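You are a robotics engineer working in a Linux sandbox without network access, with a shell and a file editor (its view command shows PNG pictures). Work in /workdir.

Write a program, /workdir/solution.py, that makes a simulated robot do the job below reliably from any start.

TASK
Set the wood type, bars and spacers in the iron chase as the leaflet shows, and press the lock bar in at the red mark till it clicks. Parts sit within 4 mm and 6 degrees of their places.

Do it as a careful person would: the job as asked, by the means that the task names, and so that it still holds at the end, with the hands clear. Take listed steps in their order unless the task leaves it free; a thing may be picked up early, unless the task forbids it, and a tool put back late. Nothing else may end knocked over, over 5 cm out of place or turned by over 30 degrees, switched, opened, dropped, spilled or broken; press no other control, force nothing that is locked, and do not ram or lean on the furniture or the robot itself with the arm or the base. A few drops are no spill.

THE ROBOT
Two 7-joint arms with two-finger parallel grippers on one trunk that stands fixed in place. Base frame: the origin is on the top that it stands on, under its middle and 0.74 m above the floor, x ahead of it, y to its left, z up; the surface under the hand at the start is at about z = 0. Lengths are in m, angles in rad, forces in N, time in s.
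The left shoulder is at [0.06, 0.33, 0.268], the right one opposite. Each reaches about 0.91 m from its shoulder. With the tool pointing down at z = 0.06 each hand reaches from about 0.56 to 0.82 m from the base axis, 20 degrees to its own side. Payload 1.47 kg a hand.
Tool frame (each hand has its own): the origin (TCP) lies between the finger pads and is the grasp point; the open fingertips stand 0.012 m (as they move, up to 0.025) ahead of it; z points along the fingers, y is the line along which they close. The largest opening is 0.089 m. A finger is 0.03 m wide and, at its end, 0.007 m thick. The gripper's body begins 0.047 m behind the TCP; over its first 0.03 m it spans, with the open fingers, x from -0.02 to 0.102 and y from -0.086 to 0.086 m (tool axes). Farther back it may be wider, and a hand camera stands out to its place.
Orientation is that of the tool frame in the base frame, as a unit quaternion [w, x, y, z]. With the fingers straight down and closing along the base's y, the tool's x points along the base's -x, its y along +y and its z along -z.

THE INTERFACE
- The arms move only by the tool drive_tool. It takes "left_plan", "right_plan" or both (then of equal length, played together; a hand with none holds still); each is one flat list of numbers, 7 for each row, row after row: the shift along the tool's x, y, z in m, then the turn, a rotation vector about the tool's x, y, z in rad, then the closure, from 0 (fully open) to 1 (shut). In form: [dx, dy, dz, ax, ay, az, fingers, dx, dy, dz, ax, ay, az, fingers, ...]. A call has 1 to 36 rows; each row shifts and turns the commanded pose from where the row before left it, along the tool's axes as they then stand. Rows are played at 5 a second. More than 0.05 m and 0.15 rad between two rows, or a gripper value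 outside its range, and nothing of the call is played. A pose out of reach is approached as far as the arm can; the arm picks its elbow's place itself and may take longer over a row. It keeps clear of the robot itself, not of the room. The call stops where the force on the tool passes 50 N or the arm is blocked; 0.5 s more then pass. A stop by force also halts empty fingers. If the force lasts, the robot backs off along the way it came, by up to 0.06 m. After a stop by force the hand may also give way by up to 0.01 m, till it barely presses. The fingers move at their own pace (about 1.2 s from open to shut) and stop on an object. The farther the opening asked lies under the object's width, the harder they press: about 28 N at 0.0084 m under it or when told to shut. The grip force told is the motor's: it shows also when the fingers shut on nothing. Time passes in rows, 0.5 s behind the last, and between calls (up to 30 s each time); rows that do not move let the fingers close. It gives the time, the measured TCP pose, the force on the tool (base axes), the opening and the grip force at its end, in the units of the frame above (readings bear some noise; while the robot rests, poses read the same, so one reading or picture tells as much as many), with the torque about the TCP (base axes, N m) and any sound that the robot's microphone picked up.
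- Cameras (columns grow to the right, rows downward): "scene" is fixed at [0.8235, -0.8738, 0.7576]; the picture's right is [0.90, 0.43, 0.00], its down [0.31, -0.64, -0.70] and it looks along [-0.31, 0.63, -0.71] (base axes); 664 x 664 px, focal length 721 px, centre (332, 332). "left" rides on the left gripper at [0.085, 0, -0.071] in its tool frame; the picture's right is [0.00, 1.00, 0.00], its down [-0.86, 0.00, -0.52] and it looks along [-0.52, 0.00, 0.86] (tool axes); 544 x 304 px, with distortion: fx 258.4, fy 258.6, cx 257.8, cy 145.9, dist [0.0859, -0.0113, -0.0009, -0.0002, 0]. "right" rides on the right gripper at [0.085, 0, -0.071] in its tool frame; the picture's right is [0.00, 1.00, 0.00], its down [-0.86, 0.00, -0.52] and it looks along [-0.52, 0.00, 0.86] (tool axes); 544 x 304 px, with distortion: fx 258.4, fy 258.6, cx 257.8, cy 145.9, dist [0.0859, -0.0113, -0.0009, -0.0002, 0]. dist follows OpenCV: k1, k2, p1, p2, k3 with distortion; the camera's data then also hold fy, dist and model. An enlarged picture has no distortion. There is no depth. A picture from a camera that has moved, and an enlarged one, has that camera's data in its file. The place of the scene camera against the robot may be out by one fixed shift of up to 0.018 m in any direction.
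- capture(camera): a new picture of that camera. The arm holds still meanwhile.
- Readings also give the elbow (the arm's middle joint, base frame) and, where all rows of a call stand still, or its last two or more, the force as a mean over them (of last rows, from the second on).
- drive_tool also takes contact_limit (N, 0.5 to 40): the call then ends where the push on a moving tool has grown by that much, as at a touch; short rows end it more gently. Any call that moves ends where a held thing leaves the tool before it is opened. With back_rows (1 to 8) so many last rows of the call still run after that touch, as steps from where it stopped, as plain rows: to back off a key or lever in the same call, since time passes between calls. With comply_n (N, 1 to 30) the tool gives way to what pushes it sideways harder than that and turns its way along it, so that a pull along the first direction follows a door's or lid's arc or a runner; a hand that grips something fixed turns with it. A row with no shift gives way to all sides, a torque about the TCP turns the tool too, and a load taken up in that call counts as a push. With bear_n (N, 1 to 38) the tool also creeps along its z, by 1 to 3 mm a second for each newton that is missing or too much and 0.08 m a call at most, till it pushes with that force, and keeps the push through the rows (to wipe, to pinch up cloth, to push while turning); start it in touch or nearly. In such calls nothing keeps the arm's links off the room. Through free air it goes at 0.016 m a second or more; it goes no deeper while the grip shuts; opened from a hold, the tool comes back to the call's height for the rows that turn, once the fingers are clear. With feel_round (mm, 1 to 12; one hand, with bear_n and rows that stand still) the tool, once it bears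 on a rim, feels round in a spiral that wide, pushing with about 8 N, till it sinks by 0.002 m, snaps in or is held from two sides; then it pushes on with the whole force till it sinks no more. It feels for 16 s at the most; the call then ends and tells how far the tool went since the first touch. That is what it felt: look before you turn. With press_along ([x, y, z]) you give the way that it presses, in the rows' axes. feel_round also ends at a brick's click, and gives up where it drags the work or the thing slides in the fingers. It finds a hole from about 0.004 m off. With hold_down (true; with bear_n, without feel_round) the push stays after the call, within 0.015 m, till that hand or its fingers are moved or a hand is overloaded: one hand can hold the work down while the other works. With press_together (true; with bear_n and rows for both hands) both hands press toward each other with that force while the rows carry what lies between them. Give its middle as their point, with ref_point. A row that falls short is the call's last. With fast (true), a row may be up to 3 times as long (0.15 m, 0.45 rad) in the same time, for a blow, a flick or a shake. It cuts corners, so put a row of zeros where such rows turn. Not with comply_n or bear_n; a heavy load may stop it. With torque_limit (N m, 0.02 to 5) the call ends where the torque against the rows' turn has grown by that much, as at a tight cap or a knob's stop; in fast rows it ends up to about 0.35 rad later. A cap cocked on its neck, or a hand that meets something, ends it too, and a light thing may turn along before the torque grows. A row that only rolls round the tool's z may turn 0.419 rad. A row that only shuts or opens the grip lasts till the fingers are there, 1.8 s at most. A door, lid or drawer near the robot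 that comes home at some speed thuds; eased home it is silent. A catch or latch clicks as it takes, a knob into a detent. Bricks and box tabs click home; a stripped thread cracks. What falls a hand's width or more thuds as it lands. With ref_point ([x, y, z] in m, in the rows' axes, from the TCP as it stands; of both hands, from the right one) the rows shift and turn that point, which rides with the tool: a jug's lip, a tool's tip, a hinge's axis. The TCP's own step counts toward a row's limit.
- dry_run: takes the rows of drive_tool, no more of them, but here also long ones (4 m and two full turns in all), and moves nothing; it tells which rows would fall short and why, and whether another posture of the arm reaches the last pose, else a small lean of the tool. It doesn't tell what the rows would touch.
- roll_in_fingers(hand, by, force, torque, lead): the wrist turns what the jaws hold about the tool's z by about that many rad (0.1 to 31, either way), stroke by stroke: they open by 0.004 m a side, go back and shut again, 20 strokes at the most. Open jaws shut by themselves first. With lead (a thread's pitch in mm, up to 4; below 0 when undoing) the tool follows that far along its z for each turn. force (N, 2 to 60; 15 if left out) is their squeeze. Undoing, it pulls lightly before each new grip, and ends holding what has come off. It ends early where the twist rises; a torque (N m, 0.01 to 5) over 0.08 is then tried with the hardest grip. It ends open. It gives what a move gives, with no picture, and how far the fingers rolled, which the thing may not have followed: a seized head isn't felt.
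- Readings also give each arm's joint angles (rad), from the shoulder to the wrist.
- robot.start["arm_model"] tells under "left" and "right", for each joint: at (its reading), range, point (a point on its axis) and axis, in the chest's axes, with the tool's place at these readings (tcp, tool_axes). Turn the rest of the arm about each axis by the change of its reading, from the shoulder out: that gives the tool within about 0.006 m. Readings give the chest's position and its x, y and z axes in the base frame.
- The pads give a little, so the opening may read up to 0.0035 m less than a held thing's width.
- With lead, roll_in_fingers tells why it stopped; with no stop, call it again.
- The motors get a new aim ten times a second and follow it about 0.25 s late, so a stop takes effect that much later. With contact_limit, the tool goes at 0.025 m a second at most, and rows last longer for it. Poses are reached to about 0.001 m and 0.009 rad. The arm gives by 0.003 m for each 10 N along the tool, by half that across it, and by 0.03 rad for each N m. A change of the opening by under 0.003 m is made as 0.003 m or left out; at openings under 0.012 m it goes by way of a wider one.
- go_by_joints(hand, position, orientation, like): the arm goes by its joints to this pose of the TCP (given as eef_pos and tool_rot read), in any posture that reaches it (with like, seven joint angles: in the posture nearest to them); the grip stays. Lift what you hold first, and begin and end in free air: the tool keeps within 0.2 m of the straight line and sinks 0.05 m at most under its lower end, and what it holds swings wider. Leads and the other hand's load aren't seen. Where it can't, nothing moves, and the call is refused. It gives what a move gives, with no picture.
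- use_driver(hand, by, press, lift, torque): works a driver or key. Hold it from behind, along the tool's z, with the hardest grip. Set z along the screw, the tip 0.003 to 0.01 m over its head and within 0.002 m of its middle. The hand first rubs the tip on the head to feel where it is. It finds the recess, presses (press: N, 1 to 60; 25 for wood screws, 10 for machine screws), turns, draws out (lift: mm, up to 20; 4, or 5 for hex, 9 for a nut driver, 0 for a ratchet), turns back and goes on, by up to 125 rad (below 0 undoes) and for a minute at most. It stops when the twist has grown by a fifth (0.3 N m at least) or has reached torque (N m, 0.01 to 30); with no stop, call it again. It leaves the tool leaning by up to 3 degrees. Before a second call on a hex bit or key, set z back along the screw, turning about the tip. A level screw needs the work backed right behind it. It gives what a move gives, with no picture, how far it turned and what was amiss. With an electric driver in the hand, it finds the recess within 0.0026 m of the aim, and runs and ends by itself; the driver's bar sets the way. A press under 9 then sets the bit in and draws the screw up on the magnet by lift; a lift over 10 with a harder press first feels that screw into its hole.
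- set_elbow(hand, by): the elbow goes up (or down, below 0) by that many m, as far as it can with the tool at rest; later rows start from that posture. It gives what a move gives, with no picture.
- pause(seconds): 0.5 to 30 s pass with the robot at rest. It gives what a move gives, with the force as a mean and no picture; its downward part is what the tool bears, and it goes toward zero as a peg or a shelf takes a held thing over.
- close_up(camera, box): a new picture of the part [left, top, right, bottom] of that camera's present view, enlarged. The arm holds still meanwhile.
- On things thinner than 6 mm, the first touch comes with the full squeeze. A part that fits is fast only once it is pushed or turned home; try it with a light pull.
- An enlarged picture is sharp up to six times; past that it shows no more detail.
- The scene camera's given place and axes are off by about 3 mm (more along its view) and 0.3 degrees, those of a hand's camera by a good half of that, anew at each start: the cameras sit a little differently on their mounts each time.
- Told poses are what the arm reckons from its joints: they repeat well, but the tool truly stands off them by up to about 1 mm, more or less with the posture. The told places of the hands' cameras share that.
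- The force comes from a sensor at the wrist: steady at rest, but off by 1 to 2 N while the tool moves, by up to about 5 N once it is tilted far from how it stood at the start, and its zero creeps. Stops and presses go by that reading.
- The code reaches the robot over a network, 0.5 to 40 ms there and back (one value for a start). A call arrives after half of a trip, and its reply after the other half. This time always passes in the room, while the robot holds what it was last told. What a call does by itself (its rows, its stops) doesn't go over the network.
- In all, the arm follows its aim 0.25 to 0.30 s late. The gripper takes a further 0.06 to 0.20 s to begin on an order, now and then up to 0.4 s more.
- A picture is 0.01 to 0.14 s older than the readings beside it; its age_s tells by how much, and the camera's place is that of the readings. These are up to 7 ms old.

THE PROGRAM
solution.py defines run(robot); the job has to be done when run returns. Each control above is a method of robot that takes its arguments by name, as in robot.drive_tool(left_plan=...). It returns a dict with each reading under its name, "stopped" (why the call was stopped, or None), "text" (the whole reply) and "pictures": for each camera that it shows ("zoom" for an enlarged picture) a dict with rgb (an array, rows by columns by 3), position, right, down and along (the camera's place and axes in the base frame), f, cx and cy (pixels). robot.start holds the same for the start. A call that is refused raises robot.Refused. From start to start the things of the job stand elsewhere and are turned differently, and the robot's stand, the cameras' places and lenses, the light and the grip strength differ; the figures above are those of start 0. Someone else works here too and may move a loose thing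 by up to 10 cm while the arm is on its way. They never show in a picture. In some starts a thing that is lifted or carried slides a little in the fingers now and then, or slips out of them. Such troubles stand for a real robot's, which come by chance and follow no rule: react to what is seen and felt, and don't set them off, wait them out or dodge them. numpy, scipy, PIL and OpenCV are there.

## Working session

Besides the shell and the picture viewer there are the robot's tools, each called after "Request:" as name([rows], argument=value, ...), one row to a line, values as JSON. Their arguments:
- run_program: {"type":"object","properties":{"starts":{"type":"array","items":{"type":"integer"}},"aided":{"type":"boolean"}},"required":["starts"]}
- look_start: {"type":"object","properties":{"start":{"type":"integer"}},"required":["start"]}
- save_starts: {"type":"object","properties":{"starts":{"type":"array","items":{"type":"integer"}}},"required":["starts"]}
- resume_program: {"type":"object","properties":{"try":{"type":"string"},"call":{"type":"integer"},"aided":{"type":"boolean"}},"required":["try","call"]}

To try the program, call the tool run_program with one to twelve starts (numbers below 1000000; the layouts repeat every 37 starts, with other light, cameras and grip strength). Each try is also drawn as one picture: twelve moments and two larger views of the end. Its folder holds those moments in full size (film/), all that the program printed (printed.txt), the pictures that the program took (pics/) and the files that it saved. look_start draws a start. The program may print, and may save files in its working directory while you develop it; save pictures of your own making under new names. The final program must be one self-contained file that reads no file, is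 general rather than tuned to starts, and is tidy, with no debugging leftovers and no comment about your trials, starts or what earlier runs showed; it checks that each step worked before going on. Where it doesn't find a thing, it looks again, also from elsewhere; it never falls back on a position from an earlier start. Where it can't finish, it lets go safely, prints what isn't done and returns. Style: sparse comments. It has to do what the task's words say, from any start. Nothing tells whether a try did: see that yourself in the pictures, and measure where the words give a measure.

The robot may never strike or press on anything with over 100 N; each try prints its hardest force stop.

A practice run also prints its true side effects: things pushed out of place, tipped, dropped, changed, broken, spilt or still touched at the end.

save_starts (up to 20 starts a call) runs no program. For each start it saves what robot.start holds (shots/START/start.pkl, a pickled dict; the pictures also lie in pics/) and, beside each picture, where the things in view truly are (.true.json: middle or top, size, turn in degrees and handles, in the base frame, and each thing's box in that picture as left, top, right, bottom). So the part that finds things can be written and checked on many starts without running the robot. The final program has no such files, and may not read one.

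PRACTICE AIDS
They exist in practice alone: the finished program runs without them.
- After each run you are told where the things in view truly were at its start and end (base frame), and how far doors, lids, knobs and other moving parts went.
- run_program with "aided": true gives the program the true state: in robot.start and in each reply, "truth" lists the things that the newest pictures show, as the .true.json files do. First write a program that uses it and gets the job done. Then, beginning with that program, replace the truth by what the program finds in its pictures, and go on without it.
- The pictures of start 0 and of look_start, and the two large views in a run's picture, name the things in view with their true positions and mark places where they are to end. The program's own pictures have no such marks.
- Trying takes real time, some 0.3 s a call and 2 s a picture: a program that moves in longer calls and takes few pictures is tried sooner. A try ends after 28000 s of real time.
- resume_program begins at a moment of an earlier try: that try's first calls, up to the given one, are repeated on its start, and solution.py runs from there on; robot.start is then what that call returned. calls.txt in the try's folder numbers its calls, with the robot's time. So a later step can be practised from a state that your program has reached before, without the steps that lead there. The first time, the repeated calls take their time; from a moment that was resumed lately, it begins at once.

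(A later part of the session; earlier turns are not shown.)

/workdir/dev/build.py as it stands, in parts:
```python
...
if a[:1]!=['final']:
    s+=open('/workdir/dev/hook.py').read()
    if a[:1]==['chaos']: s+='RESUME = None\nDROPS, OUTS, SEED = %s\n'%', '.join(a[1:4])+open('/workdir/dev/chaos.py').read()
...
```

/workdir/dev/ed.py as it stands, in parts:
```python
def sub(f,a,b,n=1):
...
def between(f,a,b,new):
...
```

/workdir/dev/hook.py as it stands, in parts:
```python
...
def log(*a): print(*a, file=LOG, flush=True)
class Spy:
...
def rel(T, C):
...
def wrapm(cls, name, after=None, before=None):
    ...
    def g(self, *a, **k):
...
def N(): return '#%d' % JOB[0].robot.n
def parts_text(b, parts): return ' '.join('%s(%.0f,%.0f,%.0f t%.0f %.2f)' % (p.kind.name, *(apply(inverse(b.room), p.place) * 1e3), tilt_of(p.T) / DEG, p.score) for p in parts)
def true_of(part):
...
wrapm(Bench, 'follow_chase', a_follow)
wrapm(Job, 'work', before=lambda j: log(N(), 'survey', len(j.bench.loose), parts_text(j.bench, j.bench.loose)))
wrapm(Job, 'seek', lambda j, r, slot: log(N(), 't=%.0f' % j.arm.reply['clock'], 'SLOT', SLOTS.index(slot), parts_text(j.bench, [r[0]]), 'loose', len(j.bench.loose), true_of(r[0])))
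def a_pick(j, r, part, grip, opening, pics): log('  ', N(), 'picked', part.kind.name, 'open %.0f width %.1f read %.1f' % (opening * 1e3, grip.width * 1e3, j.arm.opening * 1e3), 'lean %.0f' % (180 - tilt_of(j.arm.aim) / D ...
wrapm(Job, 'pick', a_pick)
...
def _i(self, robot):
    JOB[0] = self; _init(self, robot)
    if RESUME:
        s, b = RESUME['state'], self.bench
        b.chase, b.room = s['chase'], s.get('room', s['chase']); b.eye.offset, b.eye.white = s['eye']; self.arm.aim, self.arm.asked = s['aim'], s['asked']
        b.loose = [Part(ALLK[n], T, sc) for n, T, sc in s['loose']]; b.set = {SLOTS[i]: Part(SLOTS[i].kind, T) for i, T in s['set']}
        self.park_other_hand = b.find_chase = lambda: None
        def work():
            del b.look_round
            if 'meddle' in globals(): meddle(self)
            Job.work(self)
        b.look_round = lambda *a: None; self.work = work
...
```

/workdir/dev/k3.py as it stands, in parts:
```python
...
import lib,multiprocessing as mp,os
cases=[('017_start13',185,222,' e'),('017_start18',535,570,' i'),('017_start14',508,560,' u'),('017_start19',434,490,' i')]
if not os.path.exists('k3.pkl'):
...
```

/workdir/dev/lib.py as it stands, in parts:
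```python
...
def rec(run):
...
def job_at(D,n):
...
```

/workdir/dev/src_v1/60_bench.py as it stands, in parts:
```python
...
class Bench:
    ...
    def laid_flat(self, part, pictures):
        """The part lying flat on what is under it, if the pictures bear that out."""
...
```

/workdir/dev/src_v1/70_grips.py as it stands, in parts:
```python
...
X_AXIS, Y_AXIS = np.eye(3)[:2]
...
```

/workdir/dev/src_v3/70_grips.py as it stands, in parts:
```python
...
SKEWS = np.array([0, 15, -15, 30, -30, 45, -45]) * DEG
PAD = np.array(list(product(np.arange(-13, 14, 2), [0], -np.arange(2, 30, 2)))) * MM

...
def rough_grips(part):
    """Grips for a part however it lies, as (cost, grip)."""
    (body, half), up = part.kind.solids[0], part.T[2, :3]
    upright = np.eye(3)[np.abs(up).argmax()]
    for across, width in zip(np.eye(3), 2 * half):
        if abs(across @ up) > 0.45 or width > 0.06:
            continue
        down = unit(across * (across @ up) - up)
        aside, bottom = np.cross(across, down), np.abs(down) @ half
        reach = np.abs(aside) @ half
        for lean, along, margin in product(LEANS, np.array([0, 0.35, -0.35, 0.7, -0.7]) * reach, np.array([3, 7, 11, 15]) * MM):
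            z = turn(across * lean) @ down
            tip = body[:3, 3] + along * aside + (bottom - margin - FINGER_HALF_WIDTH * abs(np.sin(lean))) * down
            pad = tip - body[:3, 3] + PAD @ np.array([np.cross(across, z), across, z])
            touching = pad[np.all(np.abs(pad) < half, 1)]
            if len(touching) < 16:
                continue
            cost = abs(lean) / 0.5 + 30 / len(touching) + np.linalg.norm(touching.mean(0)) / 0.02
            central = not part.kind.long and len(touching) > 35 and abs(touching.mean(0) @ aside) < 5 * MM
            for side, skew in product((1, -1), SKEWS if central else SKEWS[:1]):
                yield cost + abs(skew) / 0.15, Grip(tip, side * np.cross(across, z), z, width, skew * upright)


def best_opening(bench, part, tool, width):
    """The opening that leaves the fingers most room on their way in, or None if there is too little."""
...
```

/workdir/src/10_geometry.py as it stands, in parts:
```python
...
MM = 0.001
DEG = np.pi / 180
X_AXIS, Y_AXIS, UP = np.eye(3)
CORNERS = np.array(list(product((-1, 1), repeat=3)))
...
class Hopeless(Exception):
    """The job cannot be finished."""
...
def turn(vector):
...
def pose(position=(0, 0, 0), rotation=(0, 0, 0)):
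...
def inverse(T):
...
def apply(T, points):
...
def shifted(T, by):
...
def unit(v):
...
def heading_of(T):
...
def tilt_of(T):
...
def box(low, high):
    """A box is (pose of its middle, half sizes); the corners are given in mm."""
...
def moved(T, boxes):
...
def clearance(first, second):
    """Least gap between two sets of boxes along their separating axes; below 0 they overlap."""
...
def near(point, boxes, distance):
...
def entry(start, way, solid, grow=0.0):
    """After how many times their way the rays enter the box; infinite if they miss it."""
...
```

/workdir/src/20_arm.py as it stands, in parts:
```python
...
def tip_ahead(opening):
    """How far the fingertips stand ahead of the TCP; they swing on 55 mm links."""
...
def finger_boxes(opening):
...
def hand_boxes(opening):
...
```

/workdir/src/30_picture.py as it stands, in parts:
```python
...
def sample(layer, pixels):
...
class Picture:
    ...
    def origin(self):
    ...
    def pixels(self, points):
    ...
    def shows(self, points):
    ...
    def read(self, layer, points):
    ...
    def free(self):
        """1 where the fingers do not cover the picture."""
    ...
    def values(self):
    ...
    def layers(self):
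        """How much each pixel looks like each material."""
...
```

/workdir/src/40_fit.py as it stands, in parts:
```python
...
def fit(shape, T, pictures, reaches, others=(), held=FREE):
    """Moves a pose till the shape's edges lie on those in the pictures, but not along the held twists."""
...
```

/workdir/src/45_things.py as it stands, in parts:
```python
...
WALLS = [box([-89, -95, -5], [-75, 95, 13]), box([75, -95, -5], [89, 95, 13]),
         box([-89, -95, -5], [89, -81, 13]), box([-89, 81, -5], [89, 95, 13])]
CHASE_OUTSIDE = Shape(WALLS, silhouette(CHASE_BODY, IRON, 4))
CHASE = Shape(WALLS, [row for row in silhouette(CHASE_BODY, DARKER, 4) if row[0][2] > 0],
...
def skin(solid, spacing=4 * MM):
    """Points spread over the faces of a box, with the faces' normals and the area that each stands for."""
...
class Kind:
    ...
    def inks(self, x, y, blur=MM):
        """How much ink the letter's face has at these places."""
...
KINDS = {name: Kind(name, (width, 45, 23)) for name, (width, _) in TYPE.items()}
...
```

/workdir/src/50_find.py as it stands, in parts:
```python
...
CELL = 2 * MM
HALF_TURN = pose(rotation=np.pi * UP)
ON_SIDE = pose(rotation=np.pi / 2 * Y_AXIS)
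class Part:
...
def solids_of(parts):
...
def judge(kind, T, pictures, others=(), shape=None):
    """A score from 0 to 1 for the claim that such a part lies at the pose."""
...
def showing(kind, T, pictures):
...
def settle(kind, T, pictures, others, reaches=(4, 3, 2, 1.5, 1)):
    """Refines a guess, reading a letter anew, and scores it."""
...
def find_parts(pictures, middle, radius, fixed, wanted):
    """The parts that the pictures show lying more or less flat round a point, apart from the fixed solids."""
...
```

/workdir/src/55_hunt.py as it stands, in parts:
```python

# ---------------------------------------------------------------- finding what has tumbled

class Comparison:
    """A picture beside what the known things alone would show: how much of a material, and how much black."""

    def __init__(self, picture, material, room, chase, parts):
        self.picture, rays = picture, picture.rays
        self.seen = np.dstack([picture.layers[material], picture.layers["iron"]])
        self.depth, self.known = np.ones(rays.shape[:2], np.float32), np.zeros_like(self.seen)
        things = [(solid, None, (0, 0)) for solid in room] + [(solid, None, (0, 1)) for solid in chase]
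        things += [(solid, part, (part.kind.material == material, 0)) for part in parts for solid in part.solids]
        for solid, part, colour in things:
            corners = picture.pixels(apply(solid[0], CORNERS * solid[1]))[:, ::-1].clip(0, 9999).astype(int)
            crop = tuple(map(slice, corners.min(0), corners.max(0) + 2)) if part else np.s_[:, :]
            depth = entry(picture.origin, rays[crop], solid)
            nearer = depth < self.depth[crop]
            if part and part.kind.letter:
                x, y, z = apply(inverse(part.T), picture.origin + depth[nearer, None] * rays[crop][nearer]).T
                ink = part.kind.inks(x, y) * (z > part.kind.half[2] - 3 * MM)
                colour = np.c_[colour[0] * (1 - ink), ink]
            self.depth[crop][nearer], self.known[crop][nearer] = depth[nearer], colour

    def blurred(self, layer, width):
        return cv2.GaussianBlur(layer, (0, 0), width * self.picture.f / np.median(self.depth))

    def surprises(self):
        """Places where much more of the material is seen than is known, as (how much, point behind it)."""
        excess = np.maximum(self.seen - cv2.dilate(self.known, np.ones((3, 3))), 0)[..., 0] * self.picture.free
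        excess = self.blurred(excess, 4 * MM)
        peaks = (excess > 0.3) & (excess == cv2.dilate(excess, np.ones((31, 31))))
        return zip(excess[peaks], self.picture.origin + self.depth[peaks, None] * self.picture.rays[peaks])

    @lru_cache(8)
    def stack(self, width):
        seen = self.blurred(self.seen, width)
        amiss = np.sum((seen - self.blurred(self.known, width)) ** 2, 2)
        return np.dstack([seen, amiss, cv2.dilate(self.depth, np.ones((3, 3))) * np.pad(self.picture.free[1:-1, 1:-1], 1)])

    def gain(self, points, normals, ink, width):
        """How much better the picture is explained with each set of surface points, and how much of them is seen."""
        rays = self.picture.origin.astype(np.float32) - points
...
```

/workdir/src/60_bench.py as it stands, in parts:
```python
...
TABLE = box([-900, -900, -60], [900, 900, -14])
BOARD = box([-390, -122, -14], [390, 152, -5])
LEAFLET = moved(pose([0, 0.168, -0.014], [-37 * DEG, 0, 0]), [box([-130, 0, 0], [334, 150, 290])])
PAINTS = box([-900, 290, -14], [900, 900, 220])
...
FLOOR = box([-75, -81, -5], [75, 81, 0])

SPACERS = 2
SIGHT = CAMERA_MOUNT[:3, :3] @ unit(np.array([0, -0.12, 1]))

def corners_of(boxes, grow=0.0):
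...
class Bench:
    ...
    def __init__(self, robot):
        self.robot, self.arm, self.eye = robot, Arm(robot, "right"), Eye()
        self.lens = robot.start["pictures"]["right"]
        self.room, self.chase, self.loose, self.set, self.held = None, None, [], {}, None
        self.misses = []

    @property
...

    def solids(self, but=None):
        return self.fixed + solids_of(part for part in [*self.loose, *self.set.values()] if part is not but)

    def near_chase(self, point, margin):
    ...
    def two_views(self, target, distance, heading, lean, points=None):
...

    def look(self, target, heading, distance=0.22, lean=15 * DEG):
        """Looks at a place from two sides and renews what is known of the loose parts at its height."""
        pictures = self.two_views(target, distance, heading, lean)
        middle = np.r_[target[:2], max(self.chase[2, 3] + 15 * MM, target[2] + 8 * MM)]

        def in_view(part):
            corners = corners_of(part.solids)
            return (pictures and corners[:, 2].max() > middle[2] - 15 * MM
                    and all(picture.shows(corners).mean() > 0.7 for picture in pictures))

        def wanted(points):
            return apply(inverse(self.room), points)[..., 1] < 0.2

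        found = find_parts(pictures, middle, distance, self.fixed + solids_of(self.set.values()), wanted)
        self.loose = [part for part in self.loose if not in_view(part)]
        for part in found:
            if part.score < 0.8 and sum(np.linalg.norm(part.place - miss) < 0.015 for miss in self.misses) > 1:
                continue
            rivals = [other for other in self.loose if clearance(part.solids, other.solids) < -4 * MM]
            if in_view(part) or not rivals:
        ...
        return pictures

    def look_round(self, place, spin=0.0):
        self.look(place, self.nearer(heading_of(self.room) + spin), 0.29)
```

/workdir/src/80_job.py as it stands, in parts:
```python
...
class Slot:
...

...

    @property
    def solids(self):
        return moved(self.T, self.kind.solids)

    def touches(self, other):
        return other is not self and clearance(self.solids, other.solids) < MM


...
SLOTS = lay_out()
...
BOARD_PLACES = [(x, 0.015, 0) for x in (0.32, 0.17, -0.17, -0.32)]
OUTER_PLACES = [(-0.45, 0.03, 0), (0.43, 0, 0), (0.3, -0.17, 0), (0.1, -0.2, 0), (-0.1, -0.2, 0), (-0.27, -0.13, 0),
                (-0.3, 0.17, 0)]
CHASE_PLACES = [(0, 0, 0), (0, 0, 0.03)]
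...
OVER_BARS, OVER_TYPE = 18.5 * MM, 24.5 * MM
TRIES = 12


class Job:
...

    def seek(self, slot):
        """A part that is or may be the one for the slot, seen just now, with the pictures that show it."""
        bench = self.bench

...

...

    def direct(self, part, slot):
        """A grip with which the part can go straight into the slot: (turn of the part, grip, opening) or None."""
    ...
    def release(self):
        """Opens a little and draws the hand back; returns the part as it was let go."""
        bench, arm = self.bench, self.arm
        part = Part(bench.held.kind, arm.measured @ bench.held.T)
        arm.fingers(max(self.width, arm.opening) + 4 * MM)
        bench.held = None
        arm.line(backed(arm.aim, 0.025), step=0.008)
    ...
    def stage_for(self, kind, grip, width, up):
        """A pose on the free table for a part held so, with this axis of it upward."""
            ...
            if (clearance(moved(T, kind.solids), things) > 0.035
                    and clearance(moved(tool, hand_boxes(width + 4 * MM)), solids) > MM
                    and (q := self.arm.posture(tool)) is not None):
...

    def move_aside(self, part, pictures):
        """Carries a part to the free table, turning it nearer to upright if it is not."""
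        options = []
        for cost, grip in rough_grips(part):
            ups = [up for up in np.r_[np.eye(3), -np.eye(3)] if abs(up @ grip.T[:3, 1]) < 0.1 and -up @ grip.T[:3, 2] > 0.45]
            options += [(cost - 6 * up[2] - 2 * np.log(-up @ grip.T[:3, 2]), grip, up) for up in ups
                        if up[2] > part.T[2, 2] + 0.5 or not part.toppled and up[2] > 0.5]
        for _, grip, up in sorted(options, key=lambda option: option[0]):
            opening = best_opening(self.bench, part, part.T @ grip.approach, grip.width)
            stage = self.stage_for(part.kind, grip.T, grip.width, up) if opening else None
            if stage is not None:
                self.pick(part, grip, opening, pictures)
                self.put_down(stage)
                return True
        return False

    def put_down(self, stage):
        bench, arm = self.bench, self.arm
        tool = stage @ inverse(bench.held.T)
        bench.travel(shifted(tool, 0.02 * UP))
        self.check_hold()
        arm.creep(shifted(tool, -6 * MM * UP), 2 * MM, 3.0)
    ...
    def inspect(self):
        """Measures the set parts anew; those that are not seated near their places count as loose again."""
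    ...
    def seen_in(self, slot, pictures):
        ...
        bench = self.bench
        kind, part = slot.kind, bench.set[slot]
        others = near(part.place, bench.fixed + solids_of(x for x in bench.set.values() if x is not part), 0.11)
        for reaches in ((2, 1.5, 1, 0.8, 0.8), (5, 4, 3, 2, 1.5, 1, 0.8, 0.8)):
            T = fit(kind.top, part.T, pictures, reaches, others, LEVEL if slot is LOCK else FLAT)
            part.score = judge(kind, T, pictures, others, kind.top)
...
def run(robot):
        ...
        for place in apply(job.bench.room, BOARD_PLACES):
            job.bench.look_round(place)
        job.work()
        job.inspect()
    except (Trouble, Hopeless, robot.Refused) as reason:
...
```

```bash
cd /workdir/dev; python3 - <<'E'
from ed import *
open('/workdir/src/55_hunt.py','w').write('''

# ---------------------------------------------------------------- finding what has tumbled

FACE_ABOUT = pose([0, 0, -3 * MM], np.pi * Y_AXIS)


class Comparison:
    """A picture beside what the known things alone would show: how much of a material, and how much black."""

    def __init__(self, picture, material, scenery, parts):
        self.picture, rays, self.stacks = picture, picture.rays, {}
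        self.seen = np.dstack([picture.layers[material], picture.layers["iron"]])
        self.depth, self.known = np.ones(rays.shape[:2], np.float32), np.zeros_like(self.seen)
        things = [(solid, stuff, None) for stuff, solids in scenery.items() for solid in solids]
        for solid, stuff, part in things + [(part.solids[0], part.kind.material, part) for part in parts]:
            corners = picture.pixels(apply(solid[0], CORNERS * solid[1]))[:, ::-1].clip(0, 9999).astype(int)
            crop = tuple(map(slice, corners.min(0), corners.max(0) + 2)) if part else np.s_[:, :]
            depth, colour = entry(picture.origin, rays[crop], solid), (stuff == material, stuff == "iron")
            nearer = depth < self.depth[crop]
            if part and part.kind.letter:
                x, y, z = apply(inverse(part.T), picture.origin + depth[nearer, None] * rays[crop][nearer]).T
                ink = part.kind.inks(x, y) * (z > part.kind.half[2] - 3 * MM)
                colour = np.c_[colour[0] * (1 - ink), ink]
            self.depth[crop][nearer], self.known[crop][nearer] = depth[nearer], colour

    def blurred(self, layer, width):
        return cv2.GaussianBlur(layer, (0, 0), width * self.picture.f / np.median(self.depth))

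    def surprises(self):
        """Places where much more of the material is seen than is known, as (how much, point behind it)."""
        excess = np.maximum(self.seen - cv2.dilate(self.known, np.ones((3, 3))), 0)[..., 0] * self.picture.free
        excess = self.blurred(excess, 6 * MM)
        peaks = (excess > 0.22) & (excess == cv2.dilate(excess, np.ones((31, 31))))
        return zip(excess[peaks], self.picture.origin + self.depth[peaks, None] * self.picture.rays[peaks])

    def gain(self, points, normals, ink, blur):
        """How much better the picture is explained with each set of surface points."""
        if blur not in self.stacks:
            seen = self.blurred(self.seen, blur)
            amiss = np.sum((seen - self.blurred(self.known, blur)) ** 2, 2)
            depth = cv2.dilate(self.depth, np.ones((3, 3))) * np.pad(self.picture.free[1:-1, 1:-1], 1)
            self.stacks[blur] = np.dstack([seen, amiss, depth])
        rays = self.picture.origin.astype(np.float32) - points
        distance = np.sqrt(np.einsum("npi,npi->np", rays, rays))
        material, black, amiss, depth = np.moveaxis(self.picture.read(self.stacks[blur], points), -1, 0)
        area = np.maximum(np.einsum("npi,npi->np", rays, normals), 0) / distance * (distance < depth + 2 * MM)
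        return np.sum(area * (amiss - (material + ink - 1) ** 2 - (black - ink) ** 2), 1)


def surface_of(kind):
    """Points on a part, their normals and areas; a letter's face comes finer and in relief."""
    points, normals, areas = kind.skin
    if kind.letter:
        fine = skin(kind.solids[0], 2.3 * MM)
        points, normals, areas = (np.r_[a[normals[:, 2] < 1], b[fine[1][:, 2] == 1]] for a, b in zip(kind.skin, fine))
        points[:, 2] -= (normals[:, 2] == 1) * 3 * MM * (1 - kind.inks(*points.T[:2]))
    return points.astype(np.float32), normals.astype(np.float32), areas / (4 * MM) ** 2


def best_pose(kind, point, comparisons, solids):
    """The pose, lying anyhow near the point, in which a part explains the pictures best; with its merit."""
    rng, (points, normals, areas), cells = np.random.default_rng(0), surface_of(kind), 70
    ticks = np.arange(-cells, cells + 1) * CELL
    above = np.dstack([*np.meshgrid(point[0] + ticks, point[1] + ticks), np.full((len(ticks),) * 2, 0.1)])
    ground = 0.1 - np.min([entry(above, -UP, solid) for solid in near(point, solids, 0.15)], 0)
    ground = cv2.erode(ground.astype(np.float32), np.ones((3, 3)))

    def merit(turns, places, blur):
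        R = turns.as_matrix().astype(np.float32).transpose(0, 2, 1)
        at, facing = points @ R + places[:, None].astype(np.float32), (normals * areas[:, None]).astype(np.float32) @ R
        ink = (normals[:, 2] == 1) * kind.inks(*points.T[:2], 3 * blur) if kind.letter else 0
        gap = (at[..., 2] - sample(ground, (at[..., :2] - point[:2]) / CELL + cells)) / MM
        sunk, afloat, lying = np.maximum(-gap - 1, 0) @ areas, np.maximum(gap.min(1) - 3, 0), np.exp(-gap ** 2) @ areas
        return sum(each.gain(at, facing, ink, blur) for each in comparisons) - 0.5 * sunk - 2 * afloat + 0.2 * lying

    count, cube = 3000, Rotation.create_group("O")
    level = Rotation.from_rotvec(np.outer(rng.uniform(0, 7, count), UP)) * cube[rng.integers(24, size=count)]
    turns = Rotation.from_rotvec(rng.normal(size=(count, 3)) * rng.choice([0, 0.3], (count, 1))) * level
    toward = unit(np.mean([each.picture.origin for each in comparisons], 0) - point)
    places = point + np.outer(rng.uniform(5, 35, count) * MM, toward) + rng.normal(size=(count, 3)) * 7 * MM
    scores = merit(turns, places, 3 * MM)
    for kept, spread, blur in [(80, 1, 3)] * 8 + [(40, 0.6, 2)] * 8 + [(16, 0.35, 1)] * 8 + [(8, 0.15, 1)] * 5:
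        brood = 800 // kept
        parents = np.repeat(np.argsort(-scores)[:kept], brood)
        steps = rng.normal(size=(800, 6)) * rng.uniform(0, spread, (800, 1))
        steps[::brood] = 0
        turns, places = Rotation.from_rotvec(0.27 * steps[:, :3]) * turns[parents], places[parents] + 4 * MM * steps[:, 3:]
        scores = merit(turns, places, blur * MM)
        best = scores.reshape(kept, brood).argmax(1) + np.arange(0, 800, brood)
        turns, places, scores = turns[best], places[best], scores[best]
    return scores.max(), pose(places[scores.argmax()], turns[scores.argmax()].as_matrix())


def hunt(kind, pictures, scenery, parts, wanted):
    """Looks for a part lying anyhow where the pictures show more of its material than the known things have."""
    comparisons = [Comparison(picture, kind.material, scenery, parts) for picture in pictures]
    solids = [solid for group in scenery.values() for solid in group] + solids_of(parts)
    points, found = [], []
    for _, point in sorted((x for each in comparisons for x in each.surprises()), key=lambda x: -x[0]):
        if len(points) < 3 and wanted(point) and all(np.linalg.norm(point - other) > 0.035 for other in points):
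            points.append(point)
    for point in points:
        merit, T = best_pose(kind, point, comparisons, solids)
        views, others = showing(kind, T, pictures), near(T[:3, 3], solids, 0.11)
        for way in [T, T @ FACE_ABOUT, T @ HALF_TURN][:1 + kind.letter + (not kind.two_way)] * (merit > 25 and bool(views)):
            way = fit(kind.shape, way, views, (2, 1.5, 1, 1), others)
            part = Part(kind, way, judge(kind, way, views, others))
            if not part.toppled:
                part = settle(kind, way, views, others, ())
            found.append(laid_flat(part, views[0], views, solids) or part)
    return max((part for part in found if part.score > 0.45 and clearance(part.solids, solids) > -5 * MM),
               key=lambda part: part.score, default=None)
''')
sub('45_things.py','''CHASE_OUTSIDE =''','''BRASS = [box([side * 76, -80, 0], [side * 88.5, -61, 13.1]) for side in (-1, 1)]
CHASE_OUTSIDE =''')
between('60_bench.py','    def look(self','    def look_round','''    def wanting(self, least):
        """How many of each kind are neither set nor seen this well."""
        have = [*self.set.values(), *(part for part in self.loose if part.score >= least)]
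        return Counter(slot.kind for slot in SLOTS) - Counter(part.kind for part in have)

    def note(self, part, sure):
        """Takes a part that was seen into the list of loose ones."""
        rivals = [other for other in self.loose if clearance(part.solids, other.solids) < -4 * MM]
        misled = part.score < 0.8 and sum(np.linalg.norm(part.place - miss) < 0.015 for miss in self.misses) > 1
        if not misled and (sure or not rivals):
            self.loose = [other for other in self.loose if other not in rivals] + [part]

    def look(self, target, heading, distance=0.22, lean=15 * DEG):
        """Looks at a place from two sides and renews what is known of the loose parts at its height."""
        pictures = self.two_views(target, distance, heading, lean)
        middle = np.r_[target[:2], max(self.chase[2, 3] + 15 * MM, target[2] + 8 * MM)]

        def in_view(part):
            corners = corners_of(part.solids)
            return (pictures and corners[:, 2].max() > middle[2] - 15 * MM
                    and all(picture.shows(corners).mean() > 0.7 for picture in pictures))

        def wanted(points):
            return (apply(inverse(self.room), points)[..., 1] < 0.19) & (np.abs(points - middle).max(-1) < distance)

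        found = find_parts(pictures, middle, distance, self.fixed + solids_of(self.set.values()), wanted)
        self.loose = [part for part in self.loose if not in_view(part)]
        for part in found:
            self.note(part, in_view(part))
        for kind in [kind for kind in self.wanting(0.62) if self.surveyed and not kind.long][:2]:
            known = [*self.set.values(), *(part for part in self.loose if part.score >= 0.62)]
            if part := hunt(kind, pictures, self.scenery, known, wanted):
                self.note(part, all(clearance(part.solids, other.solids) > -4 * MM for other in known))
        # Of a kind that is seen more often than it is needed, the doubtful ones are dropped.
        self.loose = [part for part in self.loose if part.kind in self.wanting(part.score + 1e-9)
                      or part.score > 0.7 and part.kind.name != "spacer"]
        return pictures

''')
sub('60_bench.py','''        self.misses = []
''','''        self.misses, self.surveyed = [], False
''')
sub('60_bench.py','''    def solids(self, but=None):''','''    @property
    def scenery(self):
        """The fixed solids by what they are made of."""
        return {"plain": moved(self.room, [TABLE, PAINTS, *LEAFLET]), "pale": moved(self.room, [BOARD]),
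                "iron": moved(self.chase, [FLOOR, *WALLS]), "amber": moved(self.chase, BRASS)}

    def solids(self, but=None):''')
sub('60_bench.py','''SPACERS = 2
''','')
sub('80_job.py','''            job.bench.look_round(place)
''','''            job.bench.look_round(place)
        job.bench.surveyed = True
''')
between('80_job.py','    def seek(self','    def direct','''    def on_forme(self, part):
        """Whether a loose part lies on set ones."""
        return any(part.place[2] > other.place[2] + 8 * MM and clearance(part.solids, other.solids) < 4 * MM
                   for other in self.bench.set.values())

    def seek(self, slot):
        """The part for the slot or one that has to go first, seen just now, with the pictures that show it."""
        bench = self.bench

        def candidates():
            return [part for part in bench.loose if part.kind is slot.kind or self.on_forme(part)]

        def merit(part):
            return (min(part.score, 0.65) + 0.05 * bool(self.direct(part, slot)) - 0.2 * part.toppled + self.on_forme(part)
                    - 0.05 * np.linalg.norm(part.place - bench.chase[:3, 3]) + 0.2 * bench.near_chase(part.place, 0))

        inner = [*apply(bench.room, BOARD_PLACES), *apply(bench.chase, CHASE_PLACES)]
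        places = [place for group in (inner, apply(bench.room, OUTER_PLACES))
                  for place in sorted(group, key=lambda place: np.linalg.norm((place - self.arm.aim[:3, 3])[:2]))]
        search = [(place, spin) for spin in (0, np.pi / 2) for place in places]
        for _ in range(len(search) + 6):
            if not candidates():
                if not search:
                    break
                bench.look_round(*search.pop(0))
                continue
            old = max(candidates(), key=merit)
            if old.kind.letter and abs(old.T[2, 2]) < 0.7:
                pictures = bench.look(old.place, np.arctan2(old.T[1, 2], old.T[0, 2]), lean=-15 * DEG)
            else:
                pictures = bench.look(old.place, bench.nearer(heading_of(old.T)))
            if old in bench.loose:
                bench.loose.remove(old)
            for part in candidates():
                if np.linalg.norm(part.place - old.place) < 0.02:
                    return part, pictures
        raise Hopeless(f"no {slot.kind.name} was found")

''')
between('80_job.py','    def move_aside','    def put_down','''    def move_aside(self, part, pictures):
        """Carries a part to the free table, turning it nearer to upright if it is not and that can be done."""
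        options = []
        for cost, grip in rough_grips(part):
            fingers = corners_of(moved(grip.T, finger_boxes(grip.width)))
            for up in np.r_[np.eye(3), -np.eye(3)]:
                # With the fingers in the way, the part has to be let go above the table.
                drop = max(1.5 * MM - (fingers @ up).min() - np.abs(up) @ part.kind.half, 0)
                steepness = -up @ grip.T[:3, 2]
                if abs(up @ grip.T[:3, 1]) < 0.1 and steepness > 0.45 and drop < DROP and up[2] > part.T[2, 2] - 0.5:
                    options.append((cost - 20 * up[2] - 2 * np.log(steepness) + 0.4 * drop / MM, grip, up))
        for _, grip, up in sorted(options, key=lambda option: option[0]):
            opening = best_opening(self.bench, part, part.T @ grip.approach, grip.width)
            stage = self.stage_for(part.kind, grip.T, grip.width, up) if opening else None
            if stage is not None:
                self.pick(part, grip, opening, pictures)
                self.put_down(stage)
                return True
        return False

''')
sub('80_job.py','''clearance(moved(tool, hand_boxes(width + 4 * MM)), solids) > MM''','''clearance(moved(shifted(tool, DROP * UP), hand_boxes(width + 4 * MM)), solids) > MM''')
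sub('80_job.py','''TRIES = 12
''','''DROP, TRIES = 4 * MM, 12
''')
sub('80_job.py','''        kind, part = slot.kind, bench.set[slot]
        others = near''','''        kind, part = slot.kind, bench.set[slot]
        if any(self.on_forme(other) and clearance(other.solids, part.solids) < 0.012 for other in bench.loose):
            return True
        others = near''')
sub('80_job.py','''        bench, arm = self.bench, self.arm
        self.inspect()
        if len(bench.set) < len(SLOTS):''','''        bench, arm = self.bench, self.arm
        bench.loose.clear()
        self.inspect()
        if len(bench.set) < len(SLOTS):''')
sub('70_grips.py','''    (body, half), up = part.kind.solids[0], part.T[2, :3]
''','''    (body, half), up = part.kind.shape.solids[0], part.T[2, :3]
''')
sub('70_grips.py','''    for across, width in zip(np.eye(3), 2 * half):
        if abs(across @ up) > 0.45 or width > 0.06:''','''    for across, width in zip((X_AXIS, Y_AXIS), 2 * half):
        if abs(across @ up) > 0.45 or width > 0.06:''')
sub('70_grips.py','''np.array([0, 0.35, -0.35, 0.7, -0.7]) * reach, np.array([3, 7, 11, 15]) * MM):''','''np.linspace(-0.8, 0.8, 9) * reach, MARGINS):''')
sub('70_grips.py','''PAD = np''','''MARGINS = np.array([2.2, 4, 7, 11, 15]) * MM
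PAD = np''')
sub('70_grips.py','len(touching) < 16','len(touching) < 10')
sub('/workdir/dev/hook.py',"        self.park_other_hand =","        b.surveyed = True; self.park_other_hand =")
E
sed -n '/^def rough_grips/,/^def best_opening/p' ../src/70_grips.py
cat > g5.py <<'E'
from lib import *
R,P,S,D=rec('017_start19'); j=job_at(D,480); b=j.bench
class Done(Exception): pass
def pick(part,grip,opening,pics):
    tool=part.T@grip.T; print('   pick lean %.0f width %.0f opening %.0f tip %s'%(180-tilt_of(tool)/DEG,grip.width*1e3,opening*1e3,apply(grip.T,[0,0,tip_ahead(grip.width)])*1e3),end=' '); j.g=grip
def put(stage): 
    tool=stage@j.g.T; print('stage',apply(inverse(b.room),stage[:3,3])*1e3,'up',stage[2,:3],'lean %.0f'%(180-tilt_of(tool)/DEG),'low %.1f'%(corners_of(moved(tool,finger_boxes(j.g.width)))[:,2].min()*1e3))
j.pick=pick; j.put_down=put; b.loose=[]
for name in 'I','E','O','spacer','bar','lock':
  k=KINDS[name]
  for lab,rot in (('side',np.pi/2*Y_AXIS),('end',np.pi/2*X_AXIS),('down',np.pi*Y_AXIS)):
    if k.long and lab=='side': continue
    for (x,y,yaw) in ((-0.143,-0.04,0),(0.3,0.05,2.0)):
        Rm=turn(yaw*UP)@turn(rot); p=Part(k,b.room@pose([x,y,np.abs(Rm[2])@k.half-5*MM],Rm)); b.loose=[p]
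        t=time.time(); print(name,lab,x,end=' '); r=j.move_aside(p,[]); 
        if not r or time.time()-t>2: print('      ->',r,'%.1f s'%(time.time()-t))
E
python3 g5.py
```

```text
def rough_grips(part):
    """Grips for a part however it lies, as (cost, grip)."""
    (body, half), up = part.kind.shape.solids[0], part.T[2, :3]
    upright = np.eye(3)[np.abs(up).argmax()]
    for across, width in zip((X_AXIS, Y_AXIS), 2 * half):
        if abs(across @ up) > 0.45 or width > 0.06:
            continue
        down = unit(across * (across @ up) - up)
        aside, bottom = np.cross(across, down), np.abs(down) @ half
        reach = np.abs(aside) @ half
        for lean, along, margin in product(LEANS, np.linspace(-0.8, 0.8, 9) * reach, MARGINS):
            z = turn(across * lean) @ down
            tip = body[:3, 3] + along * aside + (bottom - margin - FINGER_HALF_WIDTH * abs(np.sin(lean))) * down
            pad = tip - body[:3, 3] + PAD @ np.array([np.cross(across, z), across, z])
            touching = pad[np.all(np.abs(pad) < half, 1)]
            if len(touching) < 10:
                continue
            cost = abs(lean) / 0.5 + 30 / len(touching) + np.linalg.norm(touching.mean(0)) / 0.02
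            central = not part.kind.long and len(touching) > 35 and abs(touching.mean(0) @ aside) < 5 * MM
            for side, skew in product((1, -1), SKEWS if central else SKEWS[:1]):
                yield cost + abs(skew) / 0.15, Grip(tip, side * np.cross(across, z), z, width, skew * upright)


def best_opening(bench, part, tool, width):
I side -0.143    pick lean 30 width 45 opening 63 tip [-2.95  0.    0.5 ] stage [ -50.  -185.    -2.5] up [0. 0. 1.] lean 60 low -1.2
I side 0.3    pick lean 15 width 45 opening 63 tip [ 0.79  0.   -7.5 ] stage [ 250. -245.   -7.] up [-1.  0.  0.] lean 15 low 2.4
I end -0.143    pick lean 36 width 14 opening 40 tip [  0.   -11.19   2.5 ] stage [ -50.  -185.    -2.5] up [0. 0. 1.] lean 54 low 1.7
I end 0.3    pick lean 15 width 14 opening 32 tip [  0.   -14.49   2.5 ] stage [ 250.  -245.     8.5] up [0. 1. 0.] lean 15 low 4.2
I down -0.143    pick lean 36 width 14 opening 32 tip [ 0.   -4.5  -2.81] stage [ -50.  -185.     8.5] up [0. 1. 0.] lean 54 low 5.7
I down 0.3    pick lean 54 width 14 opening 32 tip [ 0.   -9.   -6.24] stage [ -50.  -245.     8.5] up [0. 1. 0.] lean 36 low 4.6
E side -0.143    pick lean 36 width 45 opening 63 tip [0.29 0.   2.5 ] stage [ -50.  -185.    -2.5] up [0. 0. 1.] lean 54 low 1.7
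E side 0.3    pick lean 36 width 45 opening 63 tip [0.29 0.   2.5 ] stage [ -50.  -185.    -2.5] up [0. 0. 1.] lean 54 low 1.7
E end -0.143    pick lean 36 width 23 opening 49 tip [  0.   -11.19   2.5 ] stage [ -50.  -185.    -2.5] up [0. 0. 1.] lean 54 low 1.7
E end 0.3    pick lean 15 width 23 opening 41 tip [  0.   -14.49   2.5 ] stage [ 250.  -245.     8.5] up [0. 1. 0.] lean 15 low 4.2
E down -0.143    pick lean 36 width 23 opening 41 tip [ 0.   -4.5  -2.81] stage [ -50.  -185.     8.5] up [0. 1. 0.] lean 54 low 5.7
E down 0.3    pick lean 54 width 23 opening 41 tip [ 0.   -9.   -6.24] stage [ -50.  -245.     8.5] up [0. 1. 0.] lean 36 low 4.6
O side -0.143    pick lean 36 width 45 opening 63 tip [2.09 0.   2.5 ] stage [ -50.  -185.    -2.5] up [0. 0. 1.] lean 54 low 1.7
O side 0.3    pick lean 36 width 45 opening 63 tip [2.09 0.   2.5 ] stage [ -50.  -185.    -2.5] up [0. 0. 1.] lean 54 low 1.7
O end -0.143    pick lean 36 width 27 opening 53 tip [  0.   -11.19   2.5 ] stage [ -50.  -185.    -2.5] up [0. 0. 1.] lean 54 low 1.7
O end 0.3    pick lean 15 width 27 opening 45 tip [  0.   -14.49   2.5 ] stage [ 250.  -245.     8.5] up [0. 1. 0.] lean 15 low 4.2
O down -0.143    pick lean 36 width 27 opening 45 tip [ 0.   -4.5  -2.81] stage [ -50.  -185.     8.5] up [0. 1. 0.] lean 54 low 5.7
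O down 0.3    pick lean 54 width 27 opening 45 tip [ 0.   -9.   -6.24] stage [ -50.  -245.     8.5] up [0. 1. 0.] lean 36 low 4.6
spacer side -0.143    pick lean 30 width 45 opening 63 tip [0.55 0.   6.8 ] stage [ -50.  -185.    -5.5] up [0. 0. 1.] lean 60 low 2.1
spacer side 0.3    pick lean 30 width 45 opening 63 tip [0.55 0.   6.8 ] stage [  50.  -245.    -3.5] up [-1.  0.  0.] lean 30 low 2.4
spacer end -0.143    pick lean 30 width 21 opening 47 tip [  0.   -12.55   6.8 ] stage [ -50.  -185.    -5.5] up [0. 0. 1.] lean 60 low 2.1
spacer end 0.3    pick lean 15 width 21 opening 39 tip [  0.   -14.49   3.4 ] stage [ 250.  -245.     8.5] up [0. 1. 0.] lean 15 low 4.2
spacer down -0.143    pick lean 30 width 21 opening 47 tip [ 0.   -4.5  -1.45] stage [ -50.  -185.     8.5] up [0. 1. 0.] lean 60 low 4.8
spacer down 0.3    pick lean 54 width 21 opening 47 tip [ 0.   -9.   -6.24] stage [ -50.  -245.     8.5] up [0. 1. 0.] lean 36 low 4.6
bar end -0.143       -> False 0.0 s
bar end 0.3       -> False 0.0 s
bar down -0.143    pick lean 44 width 16 opening 42 tip [14.8   0.   -4.47] stage [ -50. -245.   60.] up [-1.  0.  0.] lean 46 low 48.3
bar down 0.3       -> False 0.2 s
lock end -0.143       -> False 0.0 s
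lock end 0.3       -> False 0.0 s
lock down -0.143    pick lean 44 width 20 opening 38 tip [ 14.8    0.   -10.97] stage [ -50. -245.   60.] up [-1.  0.  0.] lean 46 low 48.3
lock down 0.3       -> False 0.2 s
```

```bash
cd /workdir/dev; python3 - <<'E'
from ed import *
between('80_job.py','                # With the fingers in the way','        for _, grip, up in sorted(options','''                # With the fingers in the way, the part has to be let go above the table.
                height, steepness = np.abs(up) @ part.kind.half, -up @ grip.T[:3, 2]
                drop = max(1.5 * MM - (fingers @ up).min() - height, 0)
                if (abs(up @ grip.T[:3, 1]) < 0.1 and steepness > 0.45 and drop < DROP and height < 0.03
                        and up[2] > part.T[2, 2] - 0.5):
                    options.append((cost - 20 * up[2] - 2 * np.log(steepness) + 0.4 * (drop + height) / MM, grip, up))
''')
sub('55_hunt.py','''        views, others = showing''','''        if not kind.letter and T[2, 2] < 0:
            T = T @ ON_SIDE @ ON_SIDE
        views, others = showing''')
sub('/workdir/dev/hook.py',"wrapm(Job, 'work',","""_hunt = hunt
def hunt(kind, *a):
    t = time.time(); r = _hunt(kind, *a)
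    if r: log('  ', N(), 'hunt', kind.name, '%.1fs' % (time.time() - t), parts_text(JOB[0].bench, [r]), true_of(r))
    return r
wrapm(Job, 'put_down', lambda j, r, stage: log('  ', N(), 'staged', rel(stage, j.bench.room)))
wrapm(Job, 'work',""")
E
python3 g5.py | grep down; python3 build.py chaos 4 1 1
```

```text
I down -0.143    pick lean 30 width 45 opening 63 tip [-5.6   0.   -1.45] stage [ -50. -185.   -7.] up [-1.  0.  0.] lean 60 low -0.6
I down 0.3    pick lean 54 width 14 opening 32 tip [ 0.   -9.   -6.24] stage [ -50.  -245.     8.5] up [0. 1. 0.] lean 36 low 4.6
E down -0.143    pick lean 54 width 45 opening 63 tip [ 0.    0.   -6.24] stage [ -50.  -245.    -2.4] up [1. 0. 0.] lean 36 low 2.7
E down 0.3    pick lean 30 width 45 opening 63 tip [ 2.32  0.   -1.45] stage [ -50.  -185.    -2.4] up [1. 0. 0.] lean 60 low 0.7
O down -0.143    pick lean 54 width 45 opening 63 tip [-2.68  0.   -6.24] stage [ -50.  -245.    -0.6] up [1. 0. 0.] lean 36 low 1.8
O down 0.3    pick lean 30 width 45 opening 63 tip [ 2.68  0.   -1.45] stage [ -50.  -185.    -0.6] up [1. 0. 0.] lean 60 low 2.9
spacer down -0.143    pick lean 54 width 45 opening 63 tip [ 0.    0.   -6.24] stage [ -50.  -245.    -3.5] up [1. 0. 0.] lean 36 low 1.6
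spacer down 0.3    pick lean 54 width 21 opening 47 tip [ 0.   -9.   -6.24] stage [ -50.  -245.     8.5] up [0. 1. 0.] lean 36 low 4.6
bar down -0.143    pick lean 0 width 16 opening 42 tip [0.  0.  6.3] stage [ 150.  -185.    -5.5] up [ 0.  0. -1.] lean 0 low 2.4
bar down 0.3       -> False 0.2 s
lock down -0.143    pick lean 0 width 20 opening 38 tip [ 0.   0.  -0.2] stage [ 150. -185.   -3.] up [ 0.  0. -1.] lean 0 low 11.4
lock down 0.3       -> False 0.2 s
1947 lines
```

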